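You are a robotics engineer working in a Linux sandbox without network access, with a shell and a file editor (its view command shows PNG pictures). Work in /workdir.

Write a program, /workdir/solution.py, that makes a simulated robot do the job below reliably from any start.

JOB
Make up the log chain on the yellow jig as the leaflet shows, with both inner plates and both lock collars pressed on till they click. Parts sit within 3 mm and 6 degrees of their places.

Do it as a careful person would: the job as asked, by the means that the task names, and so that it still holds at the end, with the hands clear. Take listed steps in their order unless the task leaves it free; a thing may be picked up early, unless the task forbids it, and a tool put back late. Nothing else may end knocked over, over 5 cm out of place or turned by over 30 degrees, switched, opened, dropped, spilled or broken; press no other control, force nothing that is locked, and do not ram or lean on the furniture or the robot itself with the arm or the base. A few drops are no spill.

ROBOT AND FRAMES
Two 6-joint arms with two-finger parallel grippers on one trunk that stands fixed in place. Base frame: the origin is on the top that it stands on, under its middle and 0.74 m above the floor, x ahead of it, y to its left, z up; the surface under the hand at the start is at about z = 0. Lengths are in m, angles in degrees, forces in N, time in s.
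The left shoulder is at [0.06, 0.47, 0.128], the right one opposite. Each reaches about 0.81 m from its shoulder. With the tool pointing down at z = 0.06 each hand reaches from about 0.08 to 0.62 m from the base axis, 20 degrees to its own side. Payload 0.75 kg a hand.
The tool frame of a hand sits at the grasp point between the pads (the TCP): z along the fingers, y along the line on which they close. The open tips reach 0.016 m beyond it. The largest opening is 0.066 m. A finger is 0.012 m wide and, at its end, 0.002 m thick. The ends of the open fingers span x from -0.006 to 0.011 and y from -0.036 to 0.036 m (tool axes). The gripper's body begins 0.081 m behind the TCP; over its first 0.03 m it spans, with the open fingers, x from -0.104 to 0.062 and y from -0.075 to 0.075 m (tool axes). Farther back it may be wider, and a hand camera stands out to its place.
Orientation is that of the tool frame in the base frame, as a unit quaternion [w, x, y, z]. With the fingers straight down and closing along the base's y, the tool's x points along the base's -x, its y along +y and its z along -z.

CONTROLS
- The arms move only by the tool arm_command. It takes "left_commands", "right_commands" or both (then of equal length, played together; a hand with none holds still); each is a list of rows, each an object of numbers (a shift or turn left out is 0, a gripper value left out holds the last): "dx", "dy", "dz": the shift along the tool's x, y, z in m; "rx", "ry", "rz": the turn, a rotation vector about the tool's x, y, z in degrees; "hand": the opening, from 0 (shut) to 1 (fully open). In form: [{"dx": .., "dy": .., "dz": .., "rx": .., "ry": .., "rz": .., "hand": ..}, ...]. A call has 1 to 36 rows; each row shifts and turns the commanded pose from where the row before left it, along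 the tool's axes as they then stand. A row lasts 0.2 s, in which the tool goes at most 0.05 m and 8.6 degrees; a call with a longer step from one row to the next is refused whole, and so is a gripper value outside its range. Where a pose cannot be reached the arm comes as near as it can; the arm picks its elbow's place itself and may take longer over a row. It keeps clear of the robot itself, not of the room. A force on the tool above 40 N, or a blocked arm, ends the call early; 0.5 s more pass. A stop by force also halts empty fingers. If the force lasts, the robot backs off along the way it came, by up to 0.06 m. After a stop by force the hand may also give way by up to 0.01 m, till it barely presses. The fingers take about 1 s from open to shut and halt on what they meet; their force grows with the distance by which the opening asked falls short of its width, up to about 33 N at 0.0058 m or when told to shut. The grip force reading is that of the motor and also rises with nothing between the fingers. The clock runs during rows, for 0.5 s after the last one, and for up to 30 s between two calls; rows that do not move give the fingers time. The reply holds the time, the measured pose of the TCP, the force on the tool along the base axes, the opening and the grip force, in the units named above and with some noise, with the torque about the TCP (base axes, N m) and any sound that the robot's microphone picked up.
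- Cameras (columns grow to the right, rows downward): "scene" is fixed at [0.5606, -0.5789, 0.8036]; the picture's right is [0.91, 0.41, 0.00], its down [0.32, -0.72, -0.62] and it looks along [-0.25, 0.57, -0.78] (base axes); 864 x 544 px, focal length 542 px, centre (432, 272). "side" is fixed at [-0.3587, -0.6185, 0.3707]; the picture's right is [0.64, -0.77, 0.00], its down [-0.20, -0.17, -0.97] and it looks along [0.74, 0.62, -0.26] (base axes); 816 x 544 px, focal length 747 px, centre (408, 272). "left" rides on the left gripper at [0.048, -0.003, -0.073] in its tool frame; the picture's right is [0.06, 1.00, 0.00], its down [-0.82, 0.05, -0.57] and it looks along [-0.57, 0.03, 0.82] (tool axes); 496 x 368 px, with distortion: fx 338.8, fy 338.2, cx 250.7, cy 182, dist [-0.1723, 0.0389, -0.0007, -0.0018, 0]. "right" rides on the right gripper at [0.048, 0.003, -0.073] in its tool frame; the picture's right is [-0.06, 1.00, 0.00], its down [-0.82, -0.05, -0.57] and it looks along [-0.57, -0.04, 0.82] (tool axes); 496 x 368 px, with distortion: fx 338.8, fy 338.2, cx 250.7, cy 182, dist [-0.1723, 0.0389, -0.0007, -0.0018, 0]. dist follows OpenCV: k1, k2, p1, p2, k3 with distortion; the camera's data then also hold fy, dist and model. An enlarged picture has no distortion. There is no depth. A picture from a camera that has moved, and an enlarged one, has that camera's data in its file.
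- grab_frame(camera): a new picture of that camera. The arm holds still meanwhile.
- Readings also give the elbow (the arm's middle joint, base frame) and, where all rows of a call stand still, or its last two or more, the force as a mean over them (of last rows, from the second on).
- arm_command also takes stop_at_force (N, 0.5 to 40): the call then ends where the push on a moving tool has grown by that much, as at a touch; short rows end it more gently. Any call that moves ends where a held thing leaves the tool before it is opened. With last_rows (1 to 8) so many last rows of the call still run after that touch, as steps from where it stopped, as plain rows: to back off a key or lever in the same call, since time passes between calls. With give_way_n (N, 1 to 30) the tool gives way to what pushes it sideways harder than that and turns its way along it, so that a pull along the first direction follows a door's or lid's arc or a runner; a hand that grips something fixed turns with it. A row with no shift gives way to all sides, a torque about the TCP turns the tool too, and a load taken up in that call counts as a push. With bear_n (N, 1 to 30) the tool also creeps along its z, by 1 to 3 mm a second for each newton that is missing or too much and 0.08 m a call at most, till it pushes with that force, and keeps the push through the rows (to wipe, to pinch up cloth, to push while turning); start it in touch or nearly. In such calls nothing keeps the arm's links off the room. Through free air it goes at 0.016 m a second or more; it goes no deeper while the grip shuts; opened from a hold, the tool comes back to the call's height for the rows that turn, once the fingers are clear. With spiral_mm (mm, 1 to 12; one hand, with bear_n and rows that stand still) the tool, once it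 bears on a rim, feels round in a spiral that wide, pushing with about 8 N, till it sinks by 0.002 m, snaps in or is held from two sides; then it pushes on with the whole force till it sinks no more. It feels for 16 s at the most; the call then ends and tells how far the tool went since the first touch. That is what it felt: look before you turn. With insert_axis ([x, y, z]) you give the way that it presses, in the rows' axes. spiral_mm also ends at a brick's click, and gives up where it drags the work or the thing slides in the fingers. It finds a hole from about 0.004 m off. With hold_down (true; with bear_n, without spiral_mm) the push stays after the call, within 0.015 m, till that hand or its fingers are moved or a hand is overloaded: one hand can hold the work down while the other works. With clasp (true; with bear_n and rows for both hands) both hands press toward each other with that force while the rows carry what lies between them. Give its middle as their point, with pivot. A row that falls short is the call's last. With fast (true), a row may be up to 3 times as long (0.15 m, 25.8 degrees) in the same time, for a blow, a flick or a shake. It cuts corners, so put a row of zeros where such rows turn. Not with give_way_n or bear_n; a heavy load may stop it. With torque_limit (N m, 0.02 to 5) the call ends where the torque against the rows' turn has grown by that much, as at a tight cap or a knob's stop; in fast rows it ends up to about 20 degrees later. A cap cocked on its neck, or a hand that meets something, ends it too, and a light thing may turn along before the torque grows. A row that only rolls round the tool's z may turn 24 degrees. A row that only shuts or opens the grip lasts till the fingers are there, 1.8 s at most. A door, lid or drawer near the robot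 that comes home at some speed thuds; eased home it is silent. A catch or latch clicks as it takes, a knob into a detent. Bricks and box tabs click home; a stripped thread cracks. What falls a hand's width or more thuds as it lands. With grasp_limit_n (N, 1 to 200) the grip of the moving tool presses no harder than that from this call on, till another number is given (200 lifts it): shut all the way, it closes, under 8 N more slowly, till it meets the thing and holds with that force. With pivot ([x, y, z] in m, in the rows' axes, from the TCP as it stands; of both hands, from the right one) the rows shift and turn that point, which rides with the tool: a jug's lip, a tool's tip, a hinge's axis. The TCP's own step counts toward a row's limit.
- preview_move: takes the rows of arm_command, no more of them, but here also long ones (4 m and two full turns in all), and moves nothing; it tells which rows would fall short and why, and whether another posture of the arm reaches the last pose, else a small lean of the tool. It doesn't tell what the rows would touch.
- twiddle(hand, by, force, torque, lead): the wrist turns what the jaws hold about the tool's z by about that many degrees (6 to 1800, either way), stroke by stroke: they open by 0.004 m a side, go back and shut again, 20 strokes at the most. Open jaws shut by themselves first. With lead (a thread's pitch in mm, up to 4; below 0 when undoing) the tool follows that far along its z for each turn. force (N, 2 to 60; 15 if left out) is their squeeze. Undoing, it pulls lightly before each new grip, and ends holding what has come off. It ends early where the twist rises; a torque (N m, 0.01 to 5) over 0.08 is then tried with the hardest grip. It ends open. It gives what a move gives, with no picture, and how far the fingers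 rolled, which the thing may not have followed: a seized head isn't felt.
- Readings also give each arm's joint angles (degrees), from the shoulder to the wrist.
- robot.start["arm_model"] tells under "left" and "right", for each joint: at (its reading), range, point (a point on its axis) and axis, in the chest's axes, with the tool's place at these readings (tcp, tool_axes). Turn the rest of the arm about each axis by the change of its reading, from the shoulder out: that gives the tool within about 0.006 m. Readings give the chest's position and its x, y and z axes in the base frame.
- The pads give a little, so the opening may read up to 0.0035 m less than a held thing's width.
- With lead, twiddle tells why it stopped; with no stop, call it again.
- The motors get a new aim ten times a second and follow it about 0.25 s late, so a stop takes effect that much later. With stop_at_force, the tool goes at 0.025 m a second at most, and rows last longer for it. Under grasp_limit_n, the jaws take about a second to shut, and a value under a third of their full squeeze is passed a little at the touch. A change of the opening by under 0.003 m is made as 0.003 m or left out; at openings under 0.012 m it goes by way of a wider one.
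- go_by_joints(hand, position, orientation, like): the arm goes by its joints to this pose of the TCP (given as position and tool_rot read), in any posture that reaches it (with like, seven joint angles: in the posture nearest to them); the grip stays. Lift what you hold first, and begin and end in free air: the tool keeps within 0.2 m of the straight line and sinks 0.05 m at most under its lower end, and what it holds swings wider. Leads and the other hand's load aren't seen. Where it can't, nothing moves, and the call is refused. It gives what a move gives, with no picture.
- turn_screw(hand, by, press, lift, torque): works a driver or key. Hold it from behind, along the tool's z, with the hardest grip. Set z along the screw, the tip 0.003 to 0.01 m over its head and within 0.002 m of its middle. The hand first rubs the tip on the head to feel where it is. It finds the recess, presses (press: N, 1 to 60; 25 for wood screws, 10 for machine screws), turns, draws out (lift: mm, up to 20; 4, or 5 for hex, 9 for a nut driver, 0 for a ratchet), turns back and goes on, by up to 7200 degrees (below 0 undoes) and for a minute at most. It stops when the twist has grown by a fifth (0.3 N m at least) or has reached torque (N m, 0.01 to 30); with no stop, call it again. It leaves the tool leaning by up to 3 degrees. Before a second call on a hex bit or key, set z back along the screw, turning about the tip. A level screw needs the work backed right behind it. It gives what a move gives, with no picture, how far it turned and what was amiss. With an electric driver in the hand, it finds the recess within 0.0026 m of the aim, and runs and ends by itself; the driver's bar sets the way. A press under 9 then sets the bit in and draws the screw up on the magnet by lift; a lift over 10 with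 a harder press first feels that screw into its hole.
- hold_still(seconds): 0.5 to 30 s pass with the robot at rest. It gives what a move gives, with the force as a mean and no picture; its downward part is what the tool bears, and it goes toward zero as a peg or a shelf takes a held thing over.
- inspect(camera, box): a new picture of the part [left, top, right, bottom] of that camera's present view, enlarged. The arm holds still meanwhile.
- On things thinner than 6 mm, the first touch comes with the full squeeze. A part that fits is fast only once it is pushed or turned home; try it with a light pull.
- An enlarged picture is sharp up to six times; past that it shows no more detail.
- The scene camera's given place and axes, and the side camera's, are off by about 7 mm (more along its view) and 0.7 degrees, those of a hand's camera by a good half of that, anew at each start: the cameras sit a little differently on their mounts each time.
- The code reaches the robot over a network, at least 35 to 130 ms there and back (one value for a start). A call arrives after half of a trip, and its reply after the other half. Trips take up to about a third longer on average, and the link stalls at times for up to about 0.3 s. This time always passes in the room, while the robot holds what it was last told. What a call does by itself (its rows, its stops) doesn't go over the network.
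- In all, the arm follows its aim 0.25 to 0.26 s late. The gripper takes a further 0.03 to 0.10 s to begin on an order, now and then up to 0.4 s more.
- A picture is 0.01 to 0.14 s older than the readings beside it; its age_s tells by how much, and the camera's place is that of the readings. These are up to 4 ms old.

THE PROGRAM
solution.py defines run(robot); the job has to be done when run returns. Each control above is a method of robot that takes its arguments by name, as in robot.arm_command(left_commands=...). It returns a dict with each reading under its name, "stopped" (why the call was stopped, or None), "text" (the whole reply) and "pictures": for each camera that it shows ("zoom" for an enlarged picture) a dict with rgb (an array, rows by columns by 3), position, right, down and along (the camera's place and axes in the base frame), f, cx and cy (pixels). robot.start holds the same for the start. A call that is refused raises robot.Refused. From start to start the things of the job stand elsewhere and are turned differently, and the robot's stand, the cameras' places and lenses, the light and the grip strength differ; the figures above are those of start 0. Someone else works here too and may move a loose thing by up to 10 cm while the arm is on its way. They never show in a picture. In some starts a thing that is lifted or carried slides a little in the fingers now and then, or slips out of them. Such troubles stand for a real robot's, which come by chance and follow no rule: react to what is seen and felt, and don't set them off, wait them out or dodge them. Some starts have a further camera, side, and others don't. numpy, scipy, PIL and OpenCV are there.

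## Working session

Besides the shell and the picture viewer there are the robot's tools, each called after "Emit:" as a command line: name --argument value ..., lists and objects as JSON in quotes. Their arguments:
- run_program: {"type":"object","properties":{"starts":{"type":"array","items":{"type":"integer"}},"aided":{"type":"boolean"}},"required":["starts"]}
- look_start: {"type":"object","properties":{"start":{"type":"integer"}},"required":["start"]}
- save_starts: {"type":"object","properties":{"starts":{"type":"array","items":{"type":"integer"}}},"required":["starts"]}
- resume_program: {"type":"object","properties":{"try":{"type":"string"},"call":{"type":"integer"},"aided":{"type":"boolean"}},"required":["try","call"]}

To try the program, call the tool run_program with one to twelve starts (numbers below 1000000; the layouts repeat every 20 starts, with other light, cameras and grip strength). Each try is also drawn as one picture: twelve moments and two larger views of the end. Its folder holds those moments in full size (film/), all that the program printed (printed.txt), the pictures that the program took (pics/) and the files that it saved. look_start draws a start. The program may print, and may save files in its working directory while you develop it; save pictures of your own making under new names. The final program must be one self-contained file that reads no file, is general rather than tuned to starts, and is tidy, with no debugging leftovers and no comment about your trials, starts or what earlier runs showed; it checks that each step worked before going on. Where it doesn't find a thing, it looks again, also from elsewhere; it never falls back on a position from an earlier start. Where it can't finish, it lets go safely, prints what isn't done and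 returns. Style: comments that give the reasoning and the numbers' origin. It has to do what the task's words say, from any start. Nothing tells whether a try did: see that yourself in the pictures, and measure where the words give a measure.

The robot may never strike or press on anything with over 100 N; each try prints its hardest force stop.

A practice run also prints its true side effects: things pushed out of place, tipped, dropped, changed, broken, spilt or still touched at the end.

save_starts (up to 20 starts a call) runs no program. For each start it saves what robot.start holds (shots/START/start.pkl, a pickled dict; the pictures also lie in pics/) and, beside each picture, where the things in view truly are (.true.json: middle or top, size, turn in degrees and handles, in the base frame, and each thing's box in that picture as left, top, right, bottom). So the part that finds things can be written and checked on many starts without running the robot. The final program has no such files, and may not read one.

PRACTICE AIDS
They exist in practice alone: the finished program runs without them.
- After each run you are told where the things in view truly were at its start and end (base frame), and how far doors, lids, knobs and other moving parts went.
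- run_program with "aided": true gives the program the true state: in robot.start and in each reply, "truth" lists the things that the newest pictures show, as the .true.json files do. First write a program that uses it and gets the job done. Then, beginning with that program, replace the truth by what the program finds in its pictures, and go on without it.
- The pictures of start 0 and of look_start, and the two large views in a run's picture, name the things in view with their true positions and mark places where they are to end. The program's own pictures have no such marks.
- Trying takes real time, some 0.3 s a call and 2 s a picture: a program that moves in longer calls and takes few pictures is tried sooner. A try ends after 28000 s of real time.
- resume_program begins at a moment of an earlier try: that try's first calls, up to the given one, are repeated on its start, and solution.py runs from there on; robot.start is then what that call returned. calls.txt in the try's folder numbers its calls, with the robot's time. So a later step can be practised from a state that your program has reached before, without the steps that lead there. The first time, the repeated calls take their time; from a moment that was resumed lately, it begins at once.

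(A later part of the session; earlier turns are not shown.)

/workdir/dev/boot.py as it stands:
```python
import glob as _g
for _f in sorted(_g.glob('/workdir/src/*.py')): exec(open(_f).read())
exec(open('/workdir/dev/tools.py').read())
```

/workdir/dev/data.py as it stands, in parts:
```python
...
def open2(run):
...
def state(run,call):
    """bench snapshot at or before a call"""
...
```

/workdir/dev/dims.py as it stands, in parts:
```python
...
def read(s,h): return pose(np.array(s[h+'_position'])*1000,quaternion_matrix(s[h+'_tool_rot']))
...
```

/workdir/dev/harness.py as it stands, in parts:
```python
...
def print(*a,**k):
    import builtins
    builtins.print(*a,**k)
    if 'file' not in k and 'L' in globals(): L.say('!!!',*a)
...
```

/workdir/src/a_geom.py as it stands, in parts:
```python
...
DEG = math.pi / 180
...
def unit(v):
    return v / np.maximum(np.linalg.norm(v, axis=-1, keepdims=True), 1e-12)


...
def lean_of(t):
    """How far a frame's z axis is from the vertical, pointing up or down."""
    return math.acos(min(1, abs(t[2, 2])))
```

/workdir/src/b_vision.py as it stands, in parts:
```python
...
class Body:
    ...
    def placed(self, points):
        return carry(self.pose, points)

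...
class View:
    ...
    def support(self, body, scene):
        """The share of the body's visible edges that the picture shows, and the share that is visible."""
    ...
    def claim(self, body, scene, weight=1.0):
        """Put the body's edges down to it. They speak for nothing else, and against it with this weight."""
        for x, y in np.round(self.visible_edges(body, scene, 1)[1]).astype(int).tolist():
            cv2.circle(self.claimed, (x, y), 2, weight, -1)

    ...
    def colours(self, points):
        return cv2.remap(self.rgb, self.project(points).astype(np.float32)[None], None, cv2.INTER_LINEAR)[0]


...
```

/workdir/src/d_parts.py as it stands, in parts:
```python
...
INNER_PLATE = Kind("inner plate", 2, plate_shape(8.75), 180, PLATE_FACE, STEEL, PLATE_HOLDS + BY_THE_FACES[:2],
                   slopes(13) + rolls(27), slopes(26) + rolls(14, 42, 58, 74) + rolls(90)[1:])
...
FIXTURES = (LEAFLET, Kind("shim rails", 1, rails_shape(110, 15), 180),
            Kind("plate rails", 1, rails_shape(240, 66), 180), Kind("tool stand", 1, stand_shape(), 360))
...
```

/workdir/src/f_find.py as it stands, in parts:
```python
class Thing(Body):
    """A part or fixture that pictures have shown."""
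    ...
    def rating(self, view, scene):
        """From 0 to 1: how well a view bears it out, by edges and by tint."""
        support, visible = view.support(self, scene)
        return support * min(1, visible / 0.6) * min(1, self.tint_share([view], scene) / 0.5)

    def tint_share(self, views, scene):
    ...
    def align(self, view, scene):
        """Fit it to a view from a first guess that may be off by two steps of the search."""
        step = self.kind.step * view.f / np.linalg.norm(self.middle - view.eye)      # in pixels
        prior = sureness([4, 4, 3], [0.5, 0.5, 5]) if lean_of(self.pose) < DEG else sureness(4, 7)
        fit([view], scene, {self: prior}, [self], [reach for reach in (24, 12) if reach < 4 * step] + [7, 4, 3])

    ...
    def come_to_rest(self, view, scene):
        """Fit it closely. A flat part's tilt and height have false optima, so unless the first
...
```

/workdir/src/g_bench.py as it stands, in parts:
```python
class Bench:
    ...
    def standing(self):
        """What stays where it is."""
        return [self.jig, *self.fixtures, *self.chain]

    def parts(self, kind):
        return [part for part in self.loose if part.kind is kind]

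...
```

Emit:
run_program --starts '[111,105,112,113,114,115,116,117,118,119,120,121]'

```text
start 111: the program ran to its end; ended at 1070 s after 818 calls; force stops 0; side effects: none; picture: runs/026_start111/film.png
truly, at the start (base frame, m): pin link middle [0.227, 0.222, 0.029], turned 80.0 degrees; bush link middle [0.377, 0.358, 0.017], turned 64.0 degrees; chain roller middle [0.251, 0.134, 0.013], turned 80.0 degrees; chain roller middle [0.142, 0.256, 0.013], turned 31.0 degrees; brass shim middle [0.475, 0.132, 0.01], turned -14.0 degrees; bush link middle [0.457, 0.22, 0.017], turned 19.0 degrees; chain roller middle [0.42, 0.02, 0.013], turned -55.0 degrees; chain roller middle [0.246, 0.015, 0.013], turned -169.0 degrees; brass shim middle [0.352, 0.233, 0.001], turned 137.0 degrees; spur plate middle [0.447, -0.188, 0.013], turned -90.0 degrees; inner plate middle [0.216, -0.199, 0.002], turned -73.0 degrees; lock collar middle [0.506, -0.115, 0.006], turned 150.0 degrees; inner plate middle [0.369, -0.202, 0.014], turned -90.0 degrees; lock collar middle [0.394, -0.324, 0.006], turned -22.0 degrees; sanding arbor middle [0.305, -0.38, 0.061], turned -90.0 degrees; pilot drill middle [0.305, -0.44, 0.059], turned 90.0 degrees
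truly, at the end (base frame, m): pin link middle [0.355, 0.025, 0.041], turned 90.0 degrees; bush link middle [0.355, 0.091, 0.033], turned 89.0 degrees; chain roller middle [0.355, 0.124, 0.033], turned 98.0 degrees; chain roller middle [0.354, 0.058, 0.033], turned 34.0 degrees; brass shim middle [0.355, -0.008, 0.052], turned -163.0 degrees; bush link middle [0.355, -0.041, 0.033], turned -90.0 degrees; chain roller middle [0.354, -0.008, 0.033], turned -68.0 degrees; chain roller middle [0.355, -0.073, 0.033], turned 163.0 degrees; brass shim middle [0.355, 0.058, 0.052], turned 111.0 degrees; spur plate middle [0.367, 0.025, 0.055], turned -90.0 degrees; inner plate middle [0.355, 0.091, 0.049], turned -91.0 degrees; lock collar middle [0.355, 0.058, 0.063], turned 165.0 degrees; inner plate middle [0.355, -0.041, 0.049], turned -90.0 degrees; pilot drill middle [0.305, -0.44, 0.059], turned 90.0 degrees; thumb screw middle [0.305, -0.49, 0.034], turned 90.0 degrees; sanding arbor middle [0.305, -0.38, 0.061], turned -90.0 degrees
shim: it isn't to be made out in the fingers
shim: it isn't where it was
shim: it isn't where it was
shim: it isn't where it was
shim: it isn't to be made out in the fingers
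The chain is made up; both inner plates and both collars have clicked.
real 2192 cpu 163

start 105: the program ran to its end; ended at 1041 s after 745 calls; force stops 0; side effects: none; picture: runs/026_start105/film.png
truly, at the start (base frame, m): pin link middle [0.253, 0.281, 0.029], turned -174.0 degrees; bush link middle [0.481, 0.243, 0.017], turned 103.0 degrees; chain roller middle [0.295, 0.391, 0.013], turned -120.0 degrees; chain roller middle [0.35, 0.269, 0.013], turned -109.0 degrees; brass shim middle [0.498, 0.02, 0.001], turned 87.0 degrees; bush link middle [0.397, 0.391, 0.017], turned 29.0 degrees; chain roller middle [0.132, 0.028, 0.013], turned -104.0 degrees; chain roller middle [0.24, 0.049, 0.013], turned -146.0 degrees; brass shim middle [0.309, 0.059, 0.007], turned 144.0 degrees; spur plate middle [0.479, -0.17, 0.014], turned -99.0 degrees; inner plate middle [0.3, -0.202, 0.013], turned -89.0 degrees; lock collar middle [0.435, 0.013, 0.006], turned 74.0 degrees; inner plate middle [0.255, -0.055, 0.002], turned -97.0 degrees; lock collar middle [0.386, -0.24, 0.006], turned -25.0 degrees; leaflet middle [0.648, 0.051, 0.133], turned -90.0 degrees; sanding arbor middle [0.305, -0.33, 0.061], turned -90.0 degrees
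truly, at the end (base frame, m): pin link middle [0.354, 0.075, 0.041], turned -90.0 degrees; bush link middle [0.354, 0.009, 0.033], turned 91.0 degrees; chain roller middle [0.354, 0.107, 0.033], turned -158.0 degrees; chain roller middle [0.354, 0.174, 0.033], turned -122.0 degrees; brass shim middle [0.354, 0.108, 0.052], turned 90.0 degrees; bush link middle [0.354, 0.141, 0.033], turned 90.0 degrees; chain roller middle [0.354, -0.023, 0.033], turned 4.0 degrees; chain roller middle [0.354, 0.042, 0.033], turned -128.0 degrees; brass shim middle [0.354, 0.042, 0.052], turned 29.0 degrees; spur plate middle [0.366, 0.075, 0.055], turned -90.0 degrees; inner plate middle [0.354, 0.009, 0.049], turned 91.0 degrees; lock collar middle [0.354, 0.042, 0.063], turned 76.0 degrees; inner plate middle [0.354, 0.141, 0.049], turned 90.0 degrees; lock collar middle [0.354, 0.108, 0.063], turned 20.0 degrees; thumb screw middle [0.305, -0.44, 0.034], turned 90.0 degrees; pilot drill middle [0.305, -0.39, 0.059], turned 90.0 degrees
pin link: it isn't where it was
pin link: stopped in row 7 (left hand): the held thing left the tool; the commanded pose is now the measured one
shim: it isn't in its place
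shim: stopped in row 18 (left hand): the held thing left the tool; the commanded pose is now the measured one
The chain is made up; both inner plates and both collars have clicked.
real 2049 cpu 142

start 112: the program ran to its end; ended at 1194 s after 766 calls; force stops 0; side effects: none; picture: runs/026_start112/film.png
truly, at the start (base frame, m): pin link middle [0.223, 0.229, 0.029], turned -8.0 degrees; bush link middle [0.214, -0.024, 0.017], turned 152.0 degrees; chain roller middle [0.404, 0.419, 0.013], turned 45.0 degrees; chain roller middle [0.288, 0.118, 0.013], turned -140.0 degrees; brass shim middle [0.415, 0.26, 0.001], turned 70.0 degrees; bush link middle [0.514, 0.397, 0.017], turned 63.0 degrees; chain roller middle [0.157, -0.199, 0.013], turned -111.0 degrees; chain roller middle [0.432, 0.166, 0.013], turned 176.0 degrees; brass shim middle [0.431, 0.109, 0.001], turned 126.0 degrees; spur plate middle [0.432, -0.159, 0.014], turned -96.0 degrees; inner plate middle [0.304, -0.138, 0.012], turned -90.0 degrees; lock collar middle [0.489, 0.259, 0.006], turned 122.0 degrees; inner plate middle [0.355, -0.16, 0.014], turned -90.0 degrees; lock collar middle [0.434, -0.04, 0.006], turned -19.0 degrees; sanding arbor middle [0.305, -0.33, 0.061], turned -90.0 degrees; pilot drill middle [0.305, -0.39, 0.059], turned 90.0 degrees
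truly, at the end (base frame, m): pin link middle [0.354, 0.075, 0.041], turned 90.0 degrees; bush link middle [0.354, 0.009, 0.033], turned -89.0 degrees; chain roller middle [0.354, 0.043, 0.033], turned 17.0 degrees; chain roller middle [0.355, 0.174, 0.033], turned -123.0 degrees; brass shim middle [0.354, 0.108, 0.052], turned 54.0 degrees; bush link middle [0.354, 0.141, 0.033], turned 90.0 degrees; chain roller middle [0.355, -0.023, 0.033], turned 129.0 degrees; chain roller middle [0.354, 0.108, 0.033], turned 178.0 degrees; brass shim middle [0.354, 0.042, 0.052], turned 78.0 degrees; spur plate middle [0.366, 0.075, 0.055], turned -90.0 degrees; inner plate middle [0.354, 0.141, 0.049], turned -90.0 degrees; lock collar middle [0.354, 0.108, 0.063], turned 91.0 degrees; inner plate middle [0.354, 0.009, 0.049], turned -89.0 degrees; lock collar middle [0.354, 0.042, 0.063], turned -66.0 degrees; pilot drill middle [0.305, -0.39, 0.059], turned 90.0 degrees; thumb screw middle [0.305, -0.44, 0.034], turned 90.0 degrees
roller: stopped in row 6 (left hand): the held thing left the tool; the commanded pose is now the measured one
inner plate: it isn't where it was
inner plate: it isn't where it was
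inner plate: it isn't where it was
inner plate: it isn't where it was
inner plate: it isn't where it was
inner plate: it isn't where it was
inner plate: it isn't where it was
inner plate: it isn't where it was
inner plate: it isn't where it was
inner plate: it isn't where it was
The chain is made up; both inner plates and both collars have clicked.
real 2306 cpu 192

start 113: the program ran to its end; ended at 1037 s after 631 calls; force stops 0; side effects: none; picture: runs/026_start113/film.png
truly, at the start (base frame, m): pin link middle [0.436, 0.324, 0.029], turned 63.0 degrees; bush link middle [0.248, 0.152, 0.017], turned 95.0 degrees; chain roller middle [0.159, 0.082, 0.013], turned 86.0 degrees; chain roller middle [0.212, 0.02, 0.013], turned -59.0 degrees; brass shim middle [0.379, 0.221, 0.001], turned -40.0 degrees; bush link middle [0.125, 0.27, 0.017], turned -88.0 degrees; chain roller middle [0.13, -0.204, 0.013], turned 142.0 degrees; chain roller middle [0.208, -0.068, 0.013], turned -96.0 degrees; brass shim middle [0.272, -0.078, 0.001], turned -81.0 degrees; spur plate middle [0.454, -0.205, 0.014], turned -87.0 degrees; inner plate middle [0.247, -0.233, 0.013], turned -95.0 degrees; lock collar middle [0.421, 0.003, 0.006], turned -17.0 degrees; inner plate middle [0.386, -0.209, 0.014], turned -96.0 degrees; lock collar middle [0.445, -0.06, 0.006], turned 145.0 degrees; sanding arbor middle [0.305, -0.38, 0.061], turned -90.0 degrees; pilot drill middle [0.305, -0.44, 0.059], turned 90.0 degrees
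truly, at the end (base frame, m): pin link middle [0.354, 0.025, 0.041], turned 90.0 degrees; bush link middle [0.355, 0.091, 0.033], turned 89.0 degrees; chain roller middle [0.354, 0.057, 0.033], turned 133.0 degrees; chain roller middle [0.355, 0.124, 0.033], turned -129.0 degrees; brass shim middle [0.355, 0.058, 0.052], turned -57.0 degrees; bush link middle [0.355, -0.041, 0.033], turned 90.0 degrees; chain roller middle [0.354, -0.008, 0.033], turned 115.0 degrees; chain roller middle [0.355, -0.074, 0.033], turned -111.0 degrees; brass shim middle [0.354, -0.008, 0.052], turned -91.0 degrees; spur plate middle [0.366, 0.025, 0.055], turned -90.0 degrees; inner plate middle [0.355, 0.091, 0.049], turned -91.0 degrees; lock collar middle [0.354, 0.058, 0.063], turned -167.0 degrees; inner plate middle [0.355, -0.041, 0.049], turned -90.0 degrees; lock collar middle [0.355, -0.008, 0.063], turned 158.0 degrees; pilot drill middle [0.305, -0.44, 0.059], turned 90.0 degrees; thumb screw middle [0.305, -0.49, 0.034], turned 90.0 degrees
roller: it isn't in its place
The chain is made up; both inner plates and both collars have clicked.
real 2019 cpu 136

start 114: the program ran to its end; ended at 1023 s after 608 calls; force stops 0; side effects: none; picture: runs/026_start114/film.png
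truly, at the start (base frame, m): pin link middle [0.205, 0.384, 0.029], turned 133.0 degrees; bush link middle [0.376, 0.385, 0.017], turned 60.0 degrees; chain roller middle [0.117, 0.163, 0.013], turned 54.0 degrees; chain roller middle [0.239, 0.304, 0.013], turned 101.0 degrees; brass shim middle [0.201, -0.003, 0.001], turned 1.0 degrees; bush link middle [0.5, 0.357, 0.017], turned 78.0 degrees; chain roller middle [0.355, 0.126, 0.013], turned -50.0 degrees; chain roller middle [0.337, 0.275, 0.013], turned 75.0 degrees; brass shim middle [0.343, -0.206, 0.007], turned -6.0 degrees; spur plate middle [0.438, -0.171, 0.014], turned -96.0 degrees; inner plate middle [0.176, -0.106, 0.002], turned -82.0 degrees; lock collar middle [0.449, 0.107, 0.006], turned -161.0 degrees; inner plate middle [0.279, -0.156, 0.014], turned -92.0 degrees; lock collar middle [0.303, -0.274, 0.006], turned -170.0 degrees; leaflet middle [0.595, 0.066, 0.133], turned -89.0 degrees; sanding arbor middle [0.255, -0.33, 0.061], turned -90.0 degrees
truly, at the end (base frame, m): pin link middle [0.305, 0.075, 0.041], turned 90.0 degrees; bush link middle [0.305, 0.141, 0.033], turned 90.0 degrees; chain roller middle [0.304, -0.024, 0.033], turned 118.0 degrees; chain roller middle [0.304, 0.043, 0.033], turned 86.0 degrees; brass shim middle [0.305, 0.042, 0.052], turned 16.0 degrees; bush link middle [0.305, 0.009, 0.033], turned 90.0 degrees; chain roller middle [0.304, 0.174, 0.033], turned -65.0 degrees; chain roller middle [0.304, 0.108, 0.033], turned 44.0 degrees; brass shim middle [0.305, 0.108, 0.052], turned 15.0 degrees; spur plate middle [0.317, 0.075, 0.055], turned -90.0 degrees; inner plate middle [0.305, 0.009, 0.049], turned -90.0 degrees; lock collar middle [0.304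, 0.042, 0.063], turned 136.0 degrees; inner plate middle [0.305, 0.141, 0.049], turned -90.0 degrees; lock collar middle [0.305, 0.108, 0.063], turned 37.0 degrees; pilot drill middle [0.255, -0.39, 0.059], turned 90.0 degrees; thumb screw middle [0.255, -0.44, 0.034], turned 90.0 degrees
The chain is made up; both inner plates and both collars have clicked.
real 2000 cpu 107

start 115: the program ran to its end; ended at 1076 s after 698 calls; force stops 0; side effects: none; picture: runs/026_start115/film.png
truly, at the start (base frame, m): pin link middle [0.453, 0.38, 0.029], turned 6.0 degrees; bush link middle [0.087, 0.289, 0.017], turned 34.0 degrees; chain roller middle [0.435, 0.145, 0.013], turned -114.0 degrees; chain roller middle [0.284, 0.07, 0.013], turned 75.0 degrees; brass shim middle [0.465, -0.072, 0.001], turned -3.0 degrees; bush link middle [0.226, 0.224, 0.017], turned 76.0 degrees; chain roller middle [0.197, -0.166, 0.013], turned -113.0 degrees; chain roller middle [0.16, 0.116, 0.013], turned -169.0 degrees; brass shim middle [0.461, 0.267, 0.001], turned -23.0 degrees; spur plate middle [0.445, -0.249, 0.014], turned -88.0 degrees; inner plate middle [0.274, -0.204, 0.014], turned -91.0 degrees; lock collar middle [0.376, 0.242, 0.006], turned -158.0 degrees; inner plate middle [0.355, -0.21, 0.014], turned -90.0 degrees; lock collar middle [0.345, -0.224, 0.006], turned 104.0 degrees; sanding arbor middle [0.305, -0.38, 0.061], turned -90.0 degrees; pilot drill middle [0.305, -0.44, 0.059], turned 90.0 degrees
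truly, at the end (base frame, m): pin link middle [0.355, 0.024, 0.041], turned 90.0 degrees; bush link middle [0.355, -0.041, 0.033], turned 91.0 degrees; chain roller middle [0.354, 0.123, 0.033], turned -115.0 degrees; chain roller middle [0.354, 0.057, 0.033], turned 74.0 degrees; brass shim middle [0.355, -0.009, 0.052], turned 14.0 degrees; bush link middle [0.355, 0.091, 0.033], turned 90.0 degrees; chain roller middle [0.356, -0.074, 0.033], turned -126.0 degrees; chain roller middle [0.354, -0.008, 0.033], turned -141.0 degrees; brass shim middle [0.355, 0.057, 0.052], turned -52.0 degrees; spur plate middle [0.367, 0.024, 0.055], turned -90.0 degrees; inner plate middle [0.355, -0.041, 0.049], turned -90.0 degrees; lock collar middle [0.355, 0.057, 0.063], turned -175.0 degrees; inner plate middle [0.355, 0.091, 0.049], turned -90.0 degrees; lock collar middle [0.355, -0.009, 0.063], turned -170.0 degrees; pilot drill middle [0.305, -0.44, 0.059], turned 90.0 degrees; thumb screw middle [0.305, -0.49, 0.034], turned 90.0 degrees
pin link: it hasn't gone home
The chain is made up; both inner plates and both collars have clicked.
real 2071 cpu 137

start 116: the program ran to its end; ended at 962 s after 632 calls; force stops 0; side effects: none; picture: runs/026_start116/film.png
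truly, at the start (base frame, m): pin link middle [0.26, 0.312, 0.029], turned 91.0 degrees; bush link middle [0.148, -0.013, 0.017], turned 31.0 degrees; chain roller middle [0.248, -0.042, 0.013], turned -48.0 degrees; chain roller middle [0.379, 0.238, 0.013], turned 21.0 degrees; brass shim middle [0.476, 0.17, 0.001], turned 5.0 degrees; bush link middle [0.482, 0.298, 0.017], turned 59.0 degrees; chain roller middle [0.198, -0.096, 0.013], turned 145.0 degrees; chain roller middle [0.468, -0.096, 0.013], turned -176.0 degrees; brass shim middle [0.188, 0.136, 0.001], turned 65.0 degrees; spur plate middle [0.534, -0.202, 0.002], turned -96.0 degrees; inner plate middle [0.306, -0.203, 0.014], turned -91.0 degrees; lock collar middle [0.413, 0.147, 0.006], turned 143.0 degrees; inner plate middle [0.381, -0.21, 0.014], turned -95.0 degrees; lock collar middle [0.449, -0.007, 0.006], turned -126.0 degrees; sanding arbor middle [0.305, -0.38, 0.061], turned -90.0 degrees; leaflet middle [0.642, 0.094, 0.133], turned -91.0 degrees
truly, at the end (base frame, m): pin link middle [0.356, 0.025, 0.041], turned 90.0 degrees; bush link middle [0.356, -0.041, 0.033], turned 89.0 degrees; chain roller middle [0.355, -0.075, 0.033], turned -51.0 degrees; chain roller middle [0.356, 0.057, 0.033], turned -6.0 degrees; brass shim middle [0.355, -0.008, 0.052], turned -18.0 degrees; bush link middle [0.355, 0.091, 0.033], turned 91.0 degrees; chain roller middle [0.354, 0.124, 0.033], turned 16.0 degrees; chain roller middle [0.356, -0.009, 0.033], turned -157.0 degrees; brass shim middle [0.355, 0.058, 0.052], turned 69.0 degrees; spur plate middle [0.368, 0.025, 0.055], turned -90.0 degrees; inner plate middle [0.356, -0.041, 0.049], turned -91.0 degrees; lock collar middle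 [0.355, 0.058, 0.063], turned 100.0 degrees; inner plate middle [0.355, 0.091, 0.049], turned -89.0 degrees; lock collar middle [0.356, -0.008, 0.063], turned 175.0 degrees; pilot drill middle [0.305, -0.44, 0.059], turned 90.0 degrees; thumb screw middle [0.305, -0.49, 0.034], turned 90.0 degrees
The chain is made up; both inner plates and both collars have clicked.
real 1860 cpu 99

start 117: the program ran to its end; ended at 1083 s after 753 calls; force stops 0; side effects: none; picture: runs/026_start117/film.png
truly, at the start (base frame, m): pin link middle [0.153, -0.005, 0.029], turned 93.0 degrees; bush link middle [0.129, 0.122, 0.017], turned -131.0 degrees; chain roller middle [0.431, -0.07, 0.013], turned 69.0 degrees; chain roller middle [0.47, 0.224, 0.013], turned -70.0 degrees; brass shim middle [0.323, 0.095, 0.013], turned 142.0 degrees; bush link middle [0.255, -0.023, 0.017], turned 109.0 degrees; chain roller middle [0.266, -0.114, 0.013], turned -11.0 degrees; chain roller middle [0.116, -0.154, 0.013], turned 125.0 degrees; brass shim middle [0.327, 0.175, 0.001], turned -99.0 degrees; spur plate middle [0.458, -0.172, 0.014], turned -90.0 degrees; inner plate middle [0.305, -0.204, 0.014], turned -89.0 degrees; lock collar middle [0.484, -0.031, 0.006], turned -6.0 degrees; inner plate middle [0.362, -0.246, 0.014], turned -90.0 degrees; lock collar middle [0.553, -0.274, 0.006], turned 99.0 degrees; sanding arbor middle [0.305, -0.38, 0.061], turned -90.0 degrees; pilot drill middle [0.305, -0.44, 0.059], turned 90.0 degrees
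truly, at the end (base frame, m): pin link middle [0.354, 0.025, 0.041], turned 90.0 degrees; bush link middle [0.354, -0.041, 0.033], turned -89.0 degrees; chain roller middle [0.354, -0.009, 0.033], turned 80.0 degrees; chain roller middle [0.353, 0.058, 0.033], turned -100.0 degrees; brass shim middle [0.354, 0.057, 0.052], turned -96.0 degrees; bush link middle [0.354, 0.091, 0.033], turned -91.0 degrees; chain roller middle [0.355, -0.074, 0.033], turned -26.0 degrees; chain roller middle [0.354, 0.124, 0.033], turned -143.0 degrees; brass shim middle [0.354, -0.008, 0.052], turned -87.0 degrees; spur plate middle [0.366, 0.024, 0.055], turned -90.0 degrees; inner plate middle [0.354, -0.041, 0.049], turned -89.0 degrees; lock collar middle [0.354, 0.058, 0.063], turned 21.0 degrees; inner plate middle [0.354, 0.091, 0.049], turned -91.0 degrees; lock collar middle [0.354, -0.008, 0.063], turned 21.0 degrees; pilot drill middle [0.305, -0.44, 0.059], turned 90.0 degrees; thumb screw middle [0.305, -0.49, 0.034], turned 90.0 degrees
bush link: it isn't between the fingers
The chain is made up; both inner plates and both collars have clicked.
real 2128 cpu 168

start 118: the program ran to its end; ended at 1013 s after 712 calls; force stops 0; side effects: none; picture: runs/026_start118/film.png
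truly, at the start (base frame, m): pin link middle [0.157, 0.132, 0.029], turned 54.0 degrees; bush link middle [0.208, 0.347, 0.017], turned -135.0 degrees; chain roller middle [0.279, 0.193, 0.013], turned -154.0 degrees; chain roller middle [0.447, 0.242, 0.013], turned -23.0 degrees; brass shim middle [0.288, -0.064, 0.001], turned 86.0 degrees; bush link middle [0.361, 0.322, 0.017], turned -96.0 degrees; chain roller middle [0.202, 0.237, 0.013], turned 94.0 degrees; chain roller middle [0.406, 0.166, 0.013], turned 97.0 degrees; brass shim middle [0.434, 0.351, 0.001], turned 11.0 degrees; spur plate middle [0.463, -0.212, 0.014], turned -95.0 degrees; inner plate middle [0.233, -0.221, 0.01], turned -70.0 degrees; lock collar middle [0.346, 0.229, 0.006], turned -66.0 degrees; inner plate middle [0.342, -0.184, 0.013], turned -90.0 degrees; lock collar middle [0.44, -0.027, 0.006], turned 147.0 degrees; leaflet middle [0.626, 0.042, 0.133], turned -88.0 degrees; sanding arbor middle [0.305, -0.38, 0.061], turned -90.0 degrees
truly, at the end (base frame, m): pin link middle [0.355, 0.025, 0.041], turned 89.0 degrees; bush link middle [0.354, -0.041, 0.033], turned 91.0 degrees; chain roller middle [0.354, -0.008, 0.033], turned -156.0 degrees; chain roller middle [0.355, -0.074, 0.033], turned 146.0 degrees; brass shim middle [0.354, -0.008, 0.052], turned -124.0 degrees; bush link middle [0.355, 0.091, 0.033], turned -90.0 degrees; chain roller middle [0.354, 0.059, 0.033], turned 96.0 degrees; chain roller middle [0.354, 0.124, 0.033], turned 83.0 degrees; brass shim middle [0.355, 0.058, 0.052], turned -24.0 degrees; spur plate middle [0.367, 0.025, 0.055], turned -91.0 degrees; inner plate middle [0.354, -0.041, 0.049], turned -89.0 degrees; lock collar middle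 [0.355, 0.058, 0.063], turned -79.0 degrees; inner plate middle [0.355, 0.091, 0.049], turned -90.0 degrees; lock collar middle [0.354, -0.008, 0.063], turned 160.0 degrees; pilot drill middle [0.305, -0.44, 0.059], turned 90.0 degrees; thumb screw middle [0.305, -0.49, 0.034], turned 90.0 degrees
shim: it isn't between the fingers
The chain is made up; both inner plates and both collars have clicked.
real 2065 cpu 164

start 119: the program ran to its end; ended at 967 s after 791 calls; force stops 0; side effects: none; picture: runs/026_start119/film.png
truly, at the start (base frame, m): pin link middle [0.389, 0.244, 0.029], turned 52.0 degrees; bush link middle [0.238, 0.201, 0.017], turned -14.0 degrees; chain roller middle [0.354, 0.163, 0.013], turned -6.0 degrees; chain roller middle [0.276, -0.059, 0.013], turned 150.0 degrees; brass shim middle [0.446, -0.177, 0.001], turned 108.0 degrees; bush link middle [0.432, 0.097, 0.017], turned -88.0 degrees; chain roller middle [0.505, -0.037, 0.013], turned 177.0 degrees; chain roller middle [0.221, -0.111, 0.013], turned 50.0 degrees; brass shim middle [0.311, 0.064, 0.008], turned -86.0 degrees; spur plate middle [0.46, -0.264, 0.014], turned -85.0 degrees; inner plate middle [0.251, -0.26, 0.009], turned -90.0 degrees; lock collar middle [0.466, 0.224, 0.006], turned -158.0 degrees; inner plate middle [0.364, -0.265, 0.014], turned -91.0 degrees; lock collar middle [0.45, -0.116, 0.006], turned -136.0 degrees; sanding arbor middle [0.305, -0.43, 0.061], turned -90.0 degrees; leaflet middle [0.643, -0.006, 0.133], turned -90.0 degrees
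truly, at the end (base frame, m): pin link middle [0.354, -0.026, 0.041], turned -89.0 degrees; bush link middle [0.355, -0.091, 0.033], turned -90.0 degrees; chain roller middle [0.355, 0.074, 0.033], turned -15.0 degrees; brass shim middle [0.355, -0.059, 0.052], turned 126.0 degrees; bush link middle [0.355, 0.041, 0.033], turned 89.0 degrees; chain roller middle [0.354, 0.007, 0.033], turned -163.0 degrees; chain roller middle [0.355, -0.059, 0.033], turned 41.0 degrees; brass shim middle [0.355, 0.007, 0.052], turned 39.0 degrees; spur plate middle [0.367, -0.026, 0.055], turned -90.0 degrees; inner plate middle [0.355, 0.041, 0.049], turned 90.0 degrees; lock collar middle [0.354, 0.007, 0.063], turned 174.0 degrees; inner plate middle [0.355, -0.091, 0.049], turned -90.0 degrees; lock collar middle [0.355, -0.059, 0.063], turned -132.0 degrees; pilot drill middle [0.305, -0.49, 0.059], turned 90.0 degrees; sanding arbor middle [0.305, -0.43, 0.061], turned -90.0 degrees; thumb screw middle [0.305, -0.54, 0.034], turned 90.0 degrees
bush link: it isn't between the fingers
inner plate: the fingers landed on something, 3 mm too high
The chain is made up; both inner plates and both collars have clicked.
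real 2003 cpu 118

start 120: the program ran to its end; ended at 927 s after 592 calls; force stops 0; side effects: none; picture: runs/026_start120/film.png
truly, at the start (base frame, m): pin link middle [0.292, 0.239, 0.029], turned 111.0 degrees; bush link middle [0.221, 0.017, 0.017], turned -17.0 degrees; chain roller middle [0.255, 0.151, 0.013], turned -65.0 degrees; chain roller middle [0.249, -0.104, 0.013], turned 117.0 degrees; brass shim middle [0.425, 0.149, 0.001], turned 105.0 degrees; bush link middle [0.456, 0.321, 0.017], turned -108.0 degrees; chain roller middle [0.461, -0.157, 0.013], turned 146.0 degrees; chain roller middle [0.171, -0.07, 0.013], turned 158.0 degrees; brass shim middle [0.276, -0.181, 0.001], turned -152.0 degrees; spur plate middle [0.428, -0.261, 0.014], turned -91.0 degrees; inner plate middle [0.195, -0.229, 0.002], turned -62.0 degrees; lock collar middle [0.439, -0.061, 0.006], turned -81.0 degrees; inner plate middle [0.355, -0.26, 0.014], turned -90.0 degrees; lock collar middle [0.461, -0.352, 0.006], turned 8.0 degrees; sanding arbor middle [0.305, -0.43, 0.061], turned -90.0 degrees; pilot drill middle [0.305, -0.49, 0.059], turned 90.0 degrees
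truly, at the end (base frame, m): pin link middle [0.355, -0.026, 0.041], turned -89.0 degrees; bush link middle [0.355, -0.091, 0.033], turned 90.0 degrees; chain roller middle [0.355, 0.073, 0.033], turned -61.0 degrees; chain roller middle [0.356, -0.058, 0.033], turned 120.0 degrees; brass shim middle [0.354, 0.007, 0.052], turned -136.0 degrees; bush link middle [0.355, 0.04, 0.033], turned 90.0 degrees; chain roller middle [0.356, -0.124, 0.033], turned 149.0 degrees; chain roller middle [0.355, 0.007, 0.033], turned 129.0 degrees; brass shim middle [0.355, -0.058, 0.052], turned -143.0 degrees; spur plate middle [0.367, -0.025, 0.055], turned -90.0 degrees; inner plate middle [0.355, -0.091, 0.049], turned -90.0 degrees; lock collar middle [0.354, 0.007, 0.063], turned -65.0 degrees; inner plate middle [0.355, 0.04, 0.049], turned 90.0 degrees; lock collar middle [0.355, -0.059, 0.063], turned 55.0 degrees; pilot drill middle [0.305, -0.49, 0.059], turned 90.0 degrees; sanding arbor middle [0.305, -0.43, 0.061], turned -90.0 degrees
The chain is made up; both inner plates and both collars have clicked.
real 1902 cpu 91

start 121: the program ran to its end; ended at 934 s after 670 calls; force stops 0; side effects: none; picture: runs/026_start121/film.png
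truly, at the start (base frame, m): pin link middle [0.17, 0.367, 0.029], turned -85.0 degrees; bush link middle [0.116, 0.106, 0.017], turned -83.0 degrees; chain roller middle [0.528, 0.332, 0.013], turned -26.0 degrees; chain roller middle [0.321, 0.28, 0.013], turned -140.0 degrees; brass shim middle [0.469, 0.213, 0.001], turned 115.0 degrees; bush link middle [0.412, 0.292, 0.017], turned 164.0 degrees; chain roller middle [0.173, 0.045, 0.013], turned -57.0 degrees; chain roller middle [0.184, 0.198, 0.013], turned 22.0 degrees; brass shim middle [0.246, -0.01, 0.001], turned -63.0 degrees; spur plate middle [0.459, -0.156, 0.014], turned -95.0 degrees; inner plate middle [0.227, -0.151, 0.002], turned -91.0 degrees; lock collar middle [0.455, 0.008, 0.006], turned 120.0 degrees; inner plate middle [0.353, -0.155, 0.014], turned -88.0 degrees; lock collar middle [0.436, -0.072, 0.006], turned 16.0 degrees; sanding arbor middle [0.305, -0.33, 0.061], turned -90.0 degrees; leaflet middle [0.643, 0.067, 0.133], turned -90.0 degrees
truly, at the end (base frame, m): pin link middle [0.355, 0.074, 0.041], turned 89.0 degrees; bush link middle [0.355, 0.009, 0.033], turned 90.0 degrees; chain roller middle [0.354, 0.042, 0.033], turned -72.0 degrees; chain roller middle [0.355, 0.174, 0.033], turned -153.0 degrees; brass shim middle [0.355, 0.041, 0.052], turned 114.0 degrees; bush link middle [0.355, 0.14, 0.033], turned -90.0 degrees; chain roller middle [0.355, -0.024, 0.033], turned 26.0 degrees; chain roller middle [0.355, 0.108, 0.033], turned 28.0 degrees; brass shim middle [0.355, 0.107, 0.052], turned -48.0 degrees; spur plate middle [0.367, 0.075, 0.055], turned -91.0 degrees; inner plate middle [0.355, 0.009, 0.049], turned -89.0 degrees; lock collar middle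 [0.356, 0.107, 0.063], turned 138.0 degrees; inner plate middle [0.355, 0.14, 0.049], turned -90.0 degrees; lock collar middle [0.355, 0.041, 0.063], turned -45.0 degrees; pilot drill middle [0.305, -0.39, 0.059], turned 90.0 degrees; thumb screw middle [0.305, -0.44, 0.034], turned 90.0 degrees
roller: the fingers closed to 0 mm
roller: it isn't where it was
The chain is made up; both inner plates and both collars have clicked.
real 1903 cpu 122
```

```bash
cd /workdir; cp -r src old/src_026; grep -n "!!!\|close\|found\|spot\|grip\|===\|draw" runs/026_start112/trace.txt | awk '/advance inner/{f=1} f' | head -70 | cut -c1-200
```

```text
197:374 557s === advance inner plate 2
198:374 557s grip 0.78 right [ 308. -149.   20.] lean 2 partlean 12 gap 41.60 tips 14.83 q [ 54.  30.  94.   1.  54. -40.] cpu 0.04
199:377 563s  close [('inner ', 0.61, 361.3, -169.1, 14.0, 0)]
200:377 563s !!! inner plate: it isn't where it was
201:377 563s === advance inner plate 2
202:384 575s  close [('inner ', 0.7, 360.5, -169.4, 14.0, 0), ('inner ', 0.67, 309.7, -146.5, 11.8, 12)]
203:384 575s found [(array([ 361., -169.,   14.]), 0, 1.7), (array([ 310., -147.,   12.]), 12, 1.67)]
204:384 575s grip 0.92 right [ 361. -169.   14.] lean 10 partlean 0 gap 41.60 tips 9.00 q [ 44.  30.  94.   9.  47. -54.] cpu 0.04
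205:387 578s  close [('inner ', 0.64, 360.8, -169.4, 14.0, 0), ('spur p', 0.66, 426.2, -167.4, 14.0, 0), ('inner ', 0.66, 309.5, -146.7, 11.8, 12)]
206:387 578s grip 0.92 right [ 361. -169.   14.] lean 10 partlean 0 gap 41.60 tips 9.00 q [ 44.  30.  94.   9.  47. -54.] cpu 0.04
229:417 636s === advance inner plate 2
237:430 659s === advance inner plate 1
238:430 659s grip 4.75 right [ 310. -147.   12.] lean 3 partlean 12 gap 41.60 tips 4.54 q [ 54.  29.  97.  -2.  50. -37.] cpu 0.15
239:434 666s  close []
240:434 666s !!! inner plate: it isn't where it was
241:434 666s === advance inner plate 1
242:441 677s  close [('inner ', 0.64, 309.9, -146.4, 11.7, 12)]
243:441 677s found [(array([ 310., -146.,   12.]), 12, 1.64)]
244:441 677s grip 4.76 right [ 310. -146.   12.] lean 3 partlean 12 gap 41.60 tips 4.49 q [ 52.  31.  94.   3.  54. -42.] cpu 0.15
245:444 680s  close []
246:444 680s !!! inner plate: it isn't where it was
247:444 680s === advance inner plate 1
248:451 693s  close [('inner ', 0.68, 309.9, -146.4, 11.9, 12)]
249:451 693s found [(array([ 310., -146.,   12.]), 12, 1.68)]
250:451 693s grip 4.76 right [ 310. -146.   12.] lean 3 partlean 12 gap 41.60 tips 4.71 q [ 53.  31.  94.   2.  53. -42.] cpu 0.15
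251:454 696s  close []
252:454 696s !!! inner plate: it isn't where it was
253:454 696s === advance inner plate 1
254:461 707s  close [('inner ', 0.68, 309.9, -146.6, 11.9, 12)]
255:461 707s found [(array([ 310., -147.,   12.]), 12, 1.68)]
256:461 707s grip 4.76 right [ 310. -147.   12.] lean 3 partlean 12 gap 41.60 tips 4.66 q [ 52.  31.  94.   2.  53. -42.] cpu 0.14
257:464 710s  close []
258:464 710s !!! inner plate: it isn't where it was
259:464 710s === advance inner plate 1
260:471 720s  close [('inner ', 0.66, 309.9, -146.6, 11.7, 12)]
261:471 720s found [(array([ 310., -147.,   12.]), 12, 1.66)]
262:471 720s grip 4.76 right [ 310. -147.   12.] lean 3 partlean 12 gap 41.60 tips 4.50 q [ 52.  31.  94.   3.  54. -42.] cpu 0.13
263:474 722s  close []
264:474 722s !!! inner plate: it isn't where it was
265:474 722s === advance inner plate 1
266:481 733s  close [('inner ', 0.67, 309.7, -146.6, 11.8, 12)]
267:481 733s found [(array([ 310., -147.,   12.]), 12, 1.67)]
268:481 733s grip 4.76 right [ 310. -147.   12.] lean 3 partlean 12 gap 41.60 tips 4.59 q [ 52.  31.  94.   3.  54. -42.] cpu 0.14
269:484 736s  close []
270:484 736s !!! inner plate: it isn't where it was
271:484 736s === advance inner plate 1
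272:491 746s  close [('inner ', 0.69, 309.7, -146.6, 12.0, 12)]
273:491 746s found [(array([ 310., -147.,   12.]), 12, 1.69)]
274:491 746s grip 4.76 right [ 310. -147.   12.] lean 3 partlean 12 gap 41.60 tips 4.74 q [ 52.  31.  94.   3.  53. -42.] cpu 0.14
275:494 748s  close []
276:494 748s !!! inner plate: it isn't where it was
277:494 748s === advance inner plate 1
278:501 759s  close [('inner ', 0.65, 309.9, -146.7, 11.7, 12)]
279:501 759s found [(array([ 310., -147.,   12.]), 12, 1.65)]
280:501 759s grip 4.76 right [ 310. -147.   12.] lean 3 partlean 12 gap 41.60 tips 4.50 q [ 52.  31.  94.   3.  54. -42.] cpu 0.17
281:504 762s  close []
282:504 762s !!! inner plate: it isn't where it was
283:504 762s === advance inner plate 1
284:511 772s  close [('inner ', 0.68, 310.0, -146.4, 11.8, 12)]
285:511 772s found [(array([ 310., -146.,   12.]), 12, 1.68)]
286:511 772s grip 4.75 right [ 310. -146.   12.] lean 2 partlean 12 gap 41.60 tips 4.66 q [ 53.  31.  94.   2.  53. -42.] cpu 0.15
287:514 776s  close []
288:514 776s !!! inner plate: it isn't where it was
289:514 776s === advance inner plate 1
290:522 793s  close [('inner ', 0.79, 309.8, -146.8, 13.0, 13)]
291:522 793s found [(array([ 310., -147.,   13.]), 13, 1.79)]
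292:522 793s grip 4.15 right [ 310. -147.   13.] lean 3 partlean 13 gap 41.60 tips 10.90 q [ 54.  30.  95.   1.  51. -39.] cpu 0.13
293:525 798s  close [('inner ', 0.51, 309.5, -147.9, 13.7, 14)]
294:525 798s grip 4.17 right [ 310. -148.   14.] lean 5 partlean 14 gap 41.60 tips 11.22 q [ 54.  28.  96.   0.  49. -38.] cpu 0.10
301:533 811s spot [265. -37.  17.] 9 cpu 0.21
```

```bash
cd /workdir && awk '/advance shim/{f=1} /advance spur/{f=0} f' runs/026_start111/trace.txt | cut -c1-200 | head -90; ls runs/026_start111/film
```

```text
500 610s === advance shim 2
500 610s grip 0.01 left [338. 233.   1.] lean 0 partlean 0 gap 35.00 tips 0.00 q [-37.  28. 100.  -4.  53.   7.] cpu 0.06
503 612s  close [('shim', 0.73, 337.9, 232.7, 1.3, 0)]
503 612s grip 0.01 left [338. 233.   1.] lean 0 partlean 0 gap 35.00 tips 0.00 q [-37.  28. 100.  -4.  53.  -4.] cpu 0.05
506 618s  settle 0.17
507 618s  last look [0.02 0.1  0.86]
509 621s  lower short 1.33 miss 0.28 F [-2.4  3.3 10.4]
510 623s  gap 0 -> 23.70 32.7
513 624s  in hand 0.75 [ 4.74  0.03 16.19] [ -0.26   0.09 -57.3 ] gap 23.70
513 624s placing (np.float64(0.01), array([343.,  57.,  51.]))
515 629s  settle 3.60
517 629s  in hand 0.74 [ 4.74  0.03 16.19] [ -0.26   0.09 -57.3 ] gap 23.70
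517 629s  chain 0.40 [0.55 0.6  0.71] drift [-0.2   0.57  0.27] [ 0.13 -0.29 -0.04]
517 629s  sight off [ 0.41 -4.15 21.96]
519 636s  settle 0.85
521 636s  in hand 0.70 [ 4.74  0.03 16.19] [ -0.26   0.09 -57.3 ] gap 23.70
521 636s  chain 0.42 [0.42 0.   0.74] drift [-0.35  0.32  0.5 ] [ 0.12 -0.31 -0.02]
521 636s  sight off [ 0.3  -0.66 20.28]
523 638s  lower short -1.39 miss 0.46 F [-1.   1.1  0.3]
526 642s  lower short -0.53 miss 0.65 F [0.6 0.4 4.1]
527 643s  gap 32.00 -> 31.50 0.0
533 646s  chain 0.56 [0.9  0.76 0.69] drift [-0.18  0.01  0.53] [ 0.04 -0.05 -0.03]
533 646s  verify 0.69 [-0.01 -0.02  0.  ] [ 0.   -0.   -0.08]
533 646s === advance shim 1
533 646s grip 6.96 left [463. 132.  10.] lean 22 partlean 51 gap 35.00 tips 5.81 q [-30.  59.  46. -25.  83. 122.] cpu 0.39
537 650s  close [('shim', 0.57, 462.5, 133.1, 10.5, 55)]
537 650s grip 6.93 left [463. 133.  11.] lean 8 partlean 55 gap 35.00 tips 3.81 q [-38.  49.  63.  -0.  62. -75.] cpu 0.30
540 662s  settle 0.69
542 662s  last look [ 0.37 -0.13 -0.9 ]
543 667s  lower short 0.17 miss 0.59 F [-0.3 -0.1  3.7]
544 668s  gap 0 -> 23.70 33.2
546 670s  in hand 0.30 [ 7.84 -0.01 10.24] [-49.37   0.18 -29.08] gap 23.70
547 672s  lower short -1.10 miss 0.50 F [-0.5  1.2  1.3]
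548 673s  gap 32.00 -> 31.60 0.1
549 675s !!! shim: it isn't to be made out in the fingers
550 677s === advance shim 1
564 691s  close [('shim', 0.53, 460.9, 129.9, 3.9, 15)]
564 691s found [(array([461., 130.,   4.]), 15, 1.53)]
564 691s grip 2.61 left [461. 130.   4.] lean 13 partlean 15 gap 35.00 tips 0.00 q [-38.  45.  70.  -1.  52. -90.] cpu 1.10
568 699s  close [('shim', -0.01, 460.9, 129.9, 3.9, 15)]
568 699s !!! shim: it isn't where it was
569 702s === advance shim 1
583 716s  close [('shim', 0.5, 461.3, 130.6, 4.6, 19)]
583 716s found [(array([461., 131.,   5.]), 19, 1.5)]
583 716s grip 2.82 left [461. 131.   5.] lean 22 partlean 19 gap 35.00 tips 0.00 q [ -43.   43.   77.   16.   44. -104.] cpu 1.14
587 726s  close [('shim', -0.01, 461.3, 130.6, 4.6, 19)]
587 726s !!! shim: it isn't where it was
588 729s === advance shim 1
602 743s  close [('shim', 0.51, 461.3, 130.6, 4.7, 19)]
602 743s found [(array([461., 131.,   5.]), 19, 1.51)]
602 743s grip 2.57 left [461. 131.   5.] lean 24 partlean 19 gap 35.00 tips 0.00 q [-43.  42.  78.  17.  42. -98.] cpu 0.96
606 752s  close [('shim', -0.01, 461.3, 130.6, 4.7, 19)]
606 752s !!! shim: it isn't where it was
607 754s === advance shim 1
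621 768s  close [('shim', 0.57, 463.2, 133.1, 10.2, 52)]
621 768s found [(array([463., 133.,  10.]), 52, 1.57)]
621 768s grip 6.93 left [463. 133.  10.] lean 10 partlean 52 gap 35.00 tips 3.57 q [-40.  58.  46.   6.  81. -84.] cpu 0.37
626 777s  close [('shim', 0.7, 462.9, 133.1, 10.2, 51)]
626 777s grip 6.86 left [463. 133.  10.] lean 10 partlean 51 gap 35.00 tips 3.77 q [-41.  57.  48.   6.  79. -84.] cpu 0.35
630 787s  settle 1.04
631 787s  last look [-0.03  0.06  0.93]
632 792s  lower short -0.91 miss 0.74 F [1.2 0.2 1.8]
633 793s  gap 0 -> 23.40 32.8
635 795s  in hand 0.35 [ 8.16 -0.    8.23] [-49.85   0.08 -28.25] gap 23.40
636 798s  lower short -1.68 miss 0.92 F [-1.5  1.4  1.7]
637 799s  gap 32.00 -> 32.30 0.2
638 800s !!! shim: it isn't to be made out in the fingers
639 803s === advance shim 1
648 811s  close [('shim', 0.65, 464.3, 132.8, 10.0, 50)]
648 811s found [(array([464., 133.,  10.]), 50, 1.65)]
648 811s grip 6.96 left [464. 133.  10.] lean 5 partlean 50 gap 35.00 tips 7.33 q [-35.  56.  49.  -9.  76. -60.] cpu 0.39
653 818s  close [('shim', 0.68, 464.5, 132.2, 10.0, 50)]
653 818s grip 7.03 left [465. 132.  10.] lean 5 partlean 50 gap 35.00 tips 7.67 q [-36.  56.  49.  -9.  78. 118.] cpu 0.33
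658 838s  settle 0.90
659 838s  last look [0.15 0.8  0.79]
661 841s  lower short -1.65 miss 1.65 F [-1.3  1.8  0.9]
662 842s  gap 0 -> 23.70 32.8
665 844s  in hand 0.84 [ 0.51  0.01 12.02] [ 41.78   1.45 -39.18] gap 23.70
665 844s placing None
665 844s spot [480. 167.  14.] 31 cpu 0.74
669 862s  settle 1.02
671 864s  lower short 2.61 miss 1.89 F [0.7 2.4 9.4]
672 866s  gap 32.00 -> 30.80 0.0
673 867s === advance shim 1
673 867s grip 0.84 left [481. 159.   1.] lean 10 partlean 0 gap 35.00 tips -0.00 q [-36.  49.  63.   3.  60. -39.] cpu 0.10
675 871s  close [('shim', 0.71, 480.8, 159.9, 1.3, 0)]
675 871s grip 0.84 left [481. 160.   1.] lean 10 partlean 0 gap 35.00 tips 0.00 q [-36.  49.  63.   3.  60. -39.] cpu 0.10
679 880s  settle 1.66
680 880s  last look [-0.59  0.08  0.85]
683 884s  lower short 1.39 miss 0.92 F [-2.7  2.4  8.4]
00_0s.png
01_42s.png
02_66s.png
03_106s.png
04_200s.png
05_252s.png
06_355s.png
07_438s.png
08_605s.png
09_833s.png
10_925s.png
11_1070s.png
```

```bash
cd /workdir && cat > tmp/t_112.py <<'EOF'
exec(open('/workdir/dev/boot.py').read());exec(open('dev/data.py').read())
run='runs/026_start112';log,notes,V,jig=open2(run);B=state(run,441)
B=state(run,430);P=B.parts(INNER_PLATE)[0];print(P.middle,lean_of(P.pose)/DEG)
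ims=[]
for i in (377,434,441,444,522,525):
    v=V[i];t=Thing(P.kind,P.pose);sc=B.standing()
    v.claimed[:]=0
    for body in sc: v.claim(body,sc+[P],1 if body.shape in (k.shape for k in FIXTURES) else .15)
    t.align(v,sc);r0=t.rating(v,sc);s0=v.support(t,sc);ti=t.tint_share([v],sc)
    t.come_to_rest(v,sc)
    print(i,'slant',round(math.acos(abs(unit(v.eye-P.middle)@P.facing))/DEG),np.array(s0),'tint',round(ti,2),round(r0,2),t.middle,round(lean_of(t.pose)/DEG),round(t.rating(v,sc),2), 'chroma',np.median(-np.diff(np.log(v.colours(t.placed(t.kind.face))+8.)-np.log(v.table+8.)),axis=0),np.median(v.colours(t.placed(t.kind.face)),axis=0))
    ims.append(cv2.resize(v.rgb,(500,420)))
cv2.imwrite('tmp/a.png',np.vstack([np.hstack(ims[:3]),np.hstack(ims[3:])])[...,::-1])
EOF
OPENBLAS_NUM_THREADS=1 python3 tmp/t_112.py
```

```text
[ 309.51 -146.7    11.8 ] 11.831152633801986
377 slant 16 [0.72 0.98] tint 1.0 0.72 [ 309.58 -148.44   15.01] 16 0.37 chroma [-0.13 -0.26] [102. 104. 104.]
434 slant 17 [0.71 0.98] tint 1.0 0.71 [ 309.26 -149.04   14.9 ] 15 0.38 chroma [-0.13 -0.27] [ 98.  98. 100.]
441 slant 17 [0.71 1.  ] tint 1.0 0.71 [ 309.85 -146.53   11.89] 12 0.67 chroma [-0.12 -0.26] [85. 85. 86.]
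444 slant 16 [0.7  0.98] tint 1.0 0.7 [ 309.03 -148.82   15.14] 16 0.37 chroma [-0.12 -0.26] [98. 98. 97.]
522 slant 31 [0.81 0.99] tint 1.0 0.81 [ 310.05 -146.76   12.46] 13 0.8 chroma [-0.12 -0.26] [55. 54. 55.]
525 slant 16 [0.68 1.  ] tint 1.0 0.68 [ 309.53 -147.9    13.75] 14 0.5 chroma [-0.13 -0.26] [94. 95. 95.]
```

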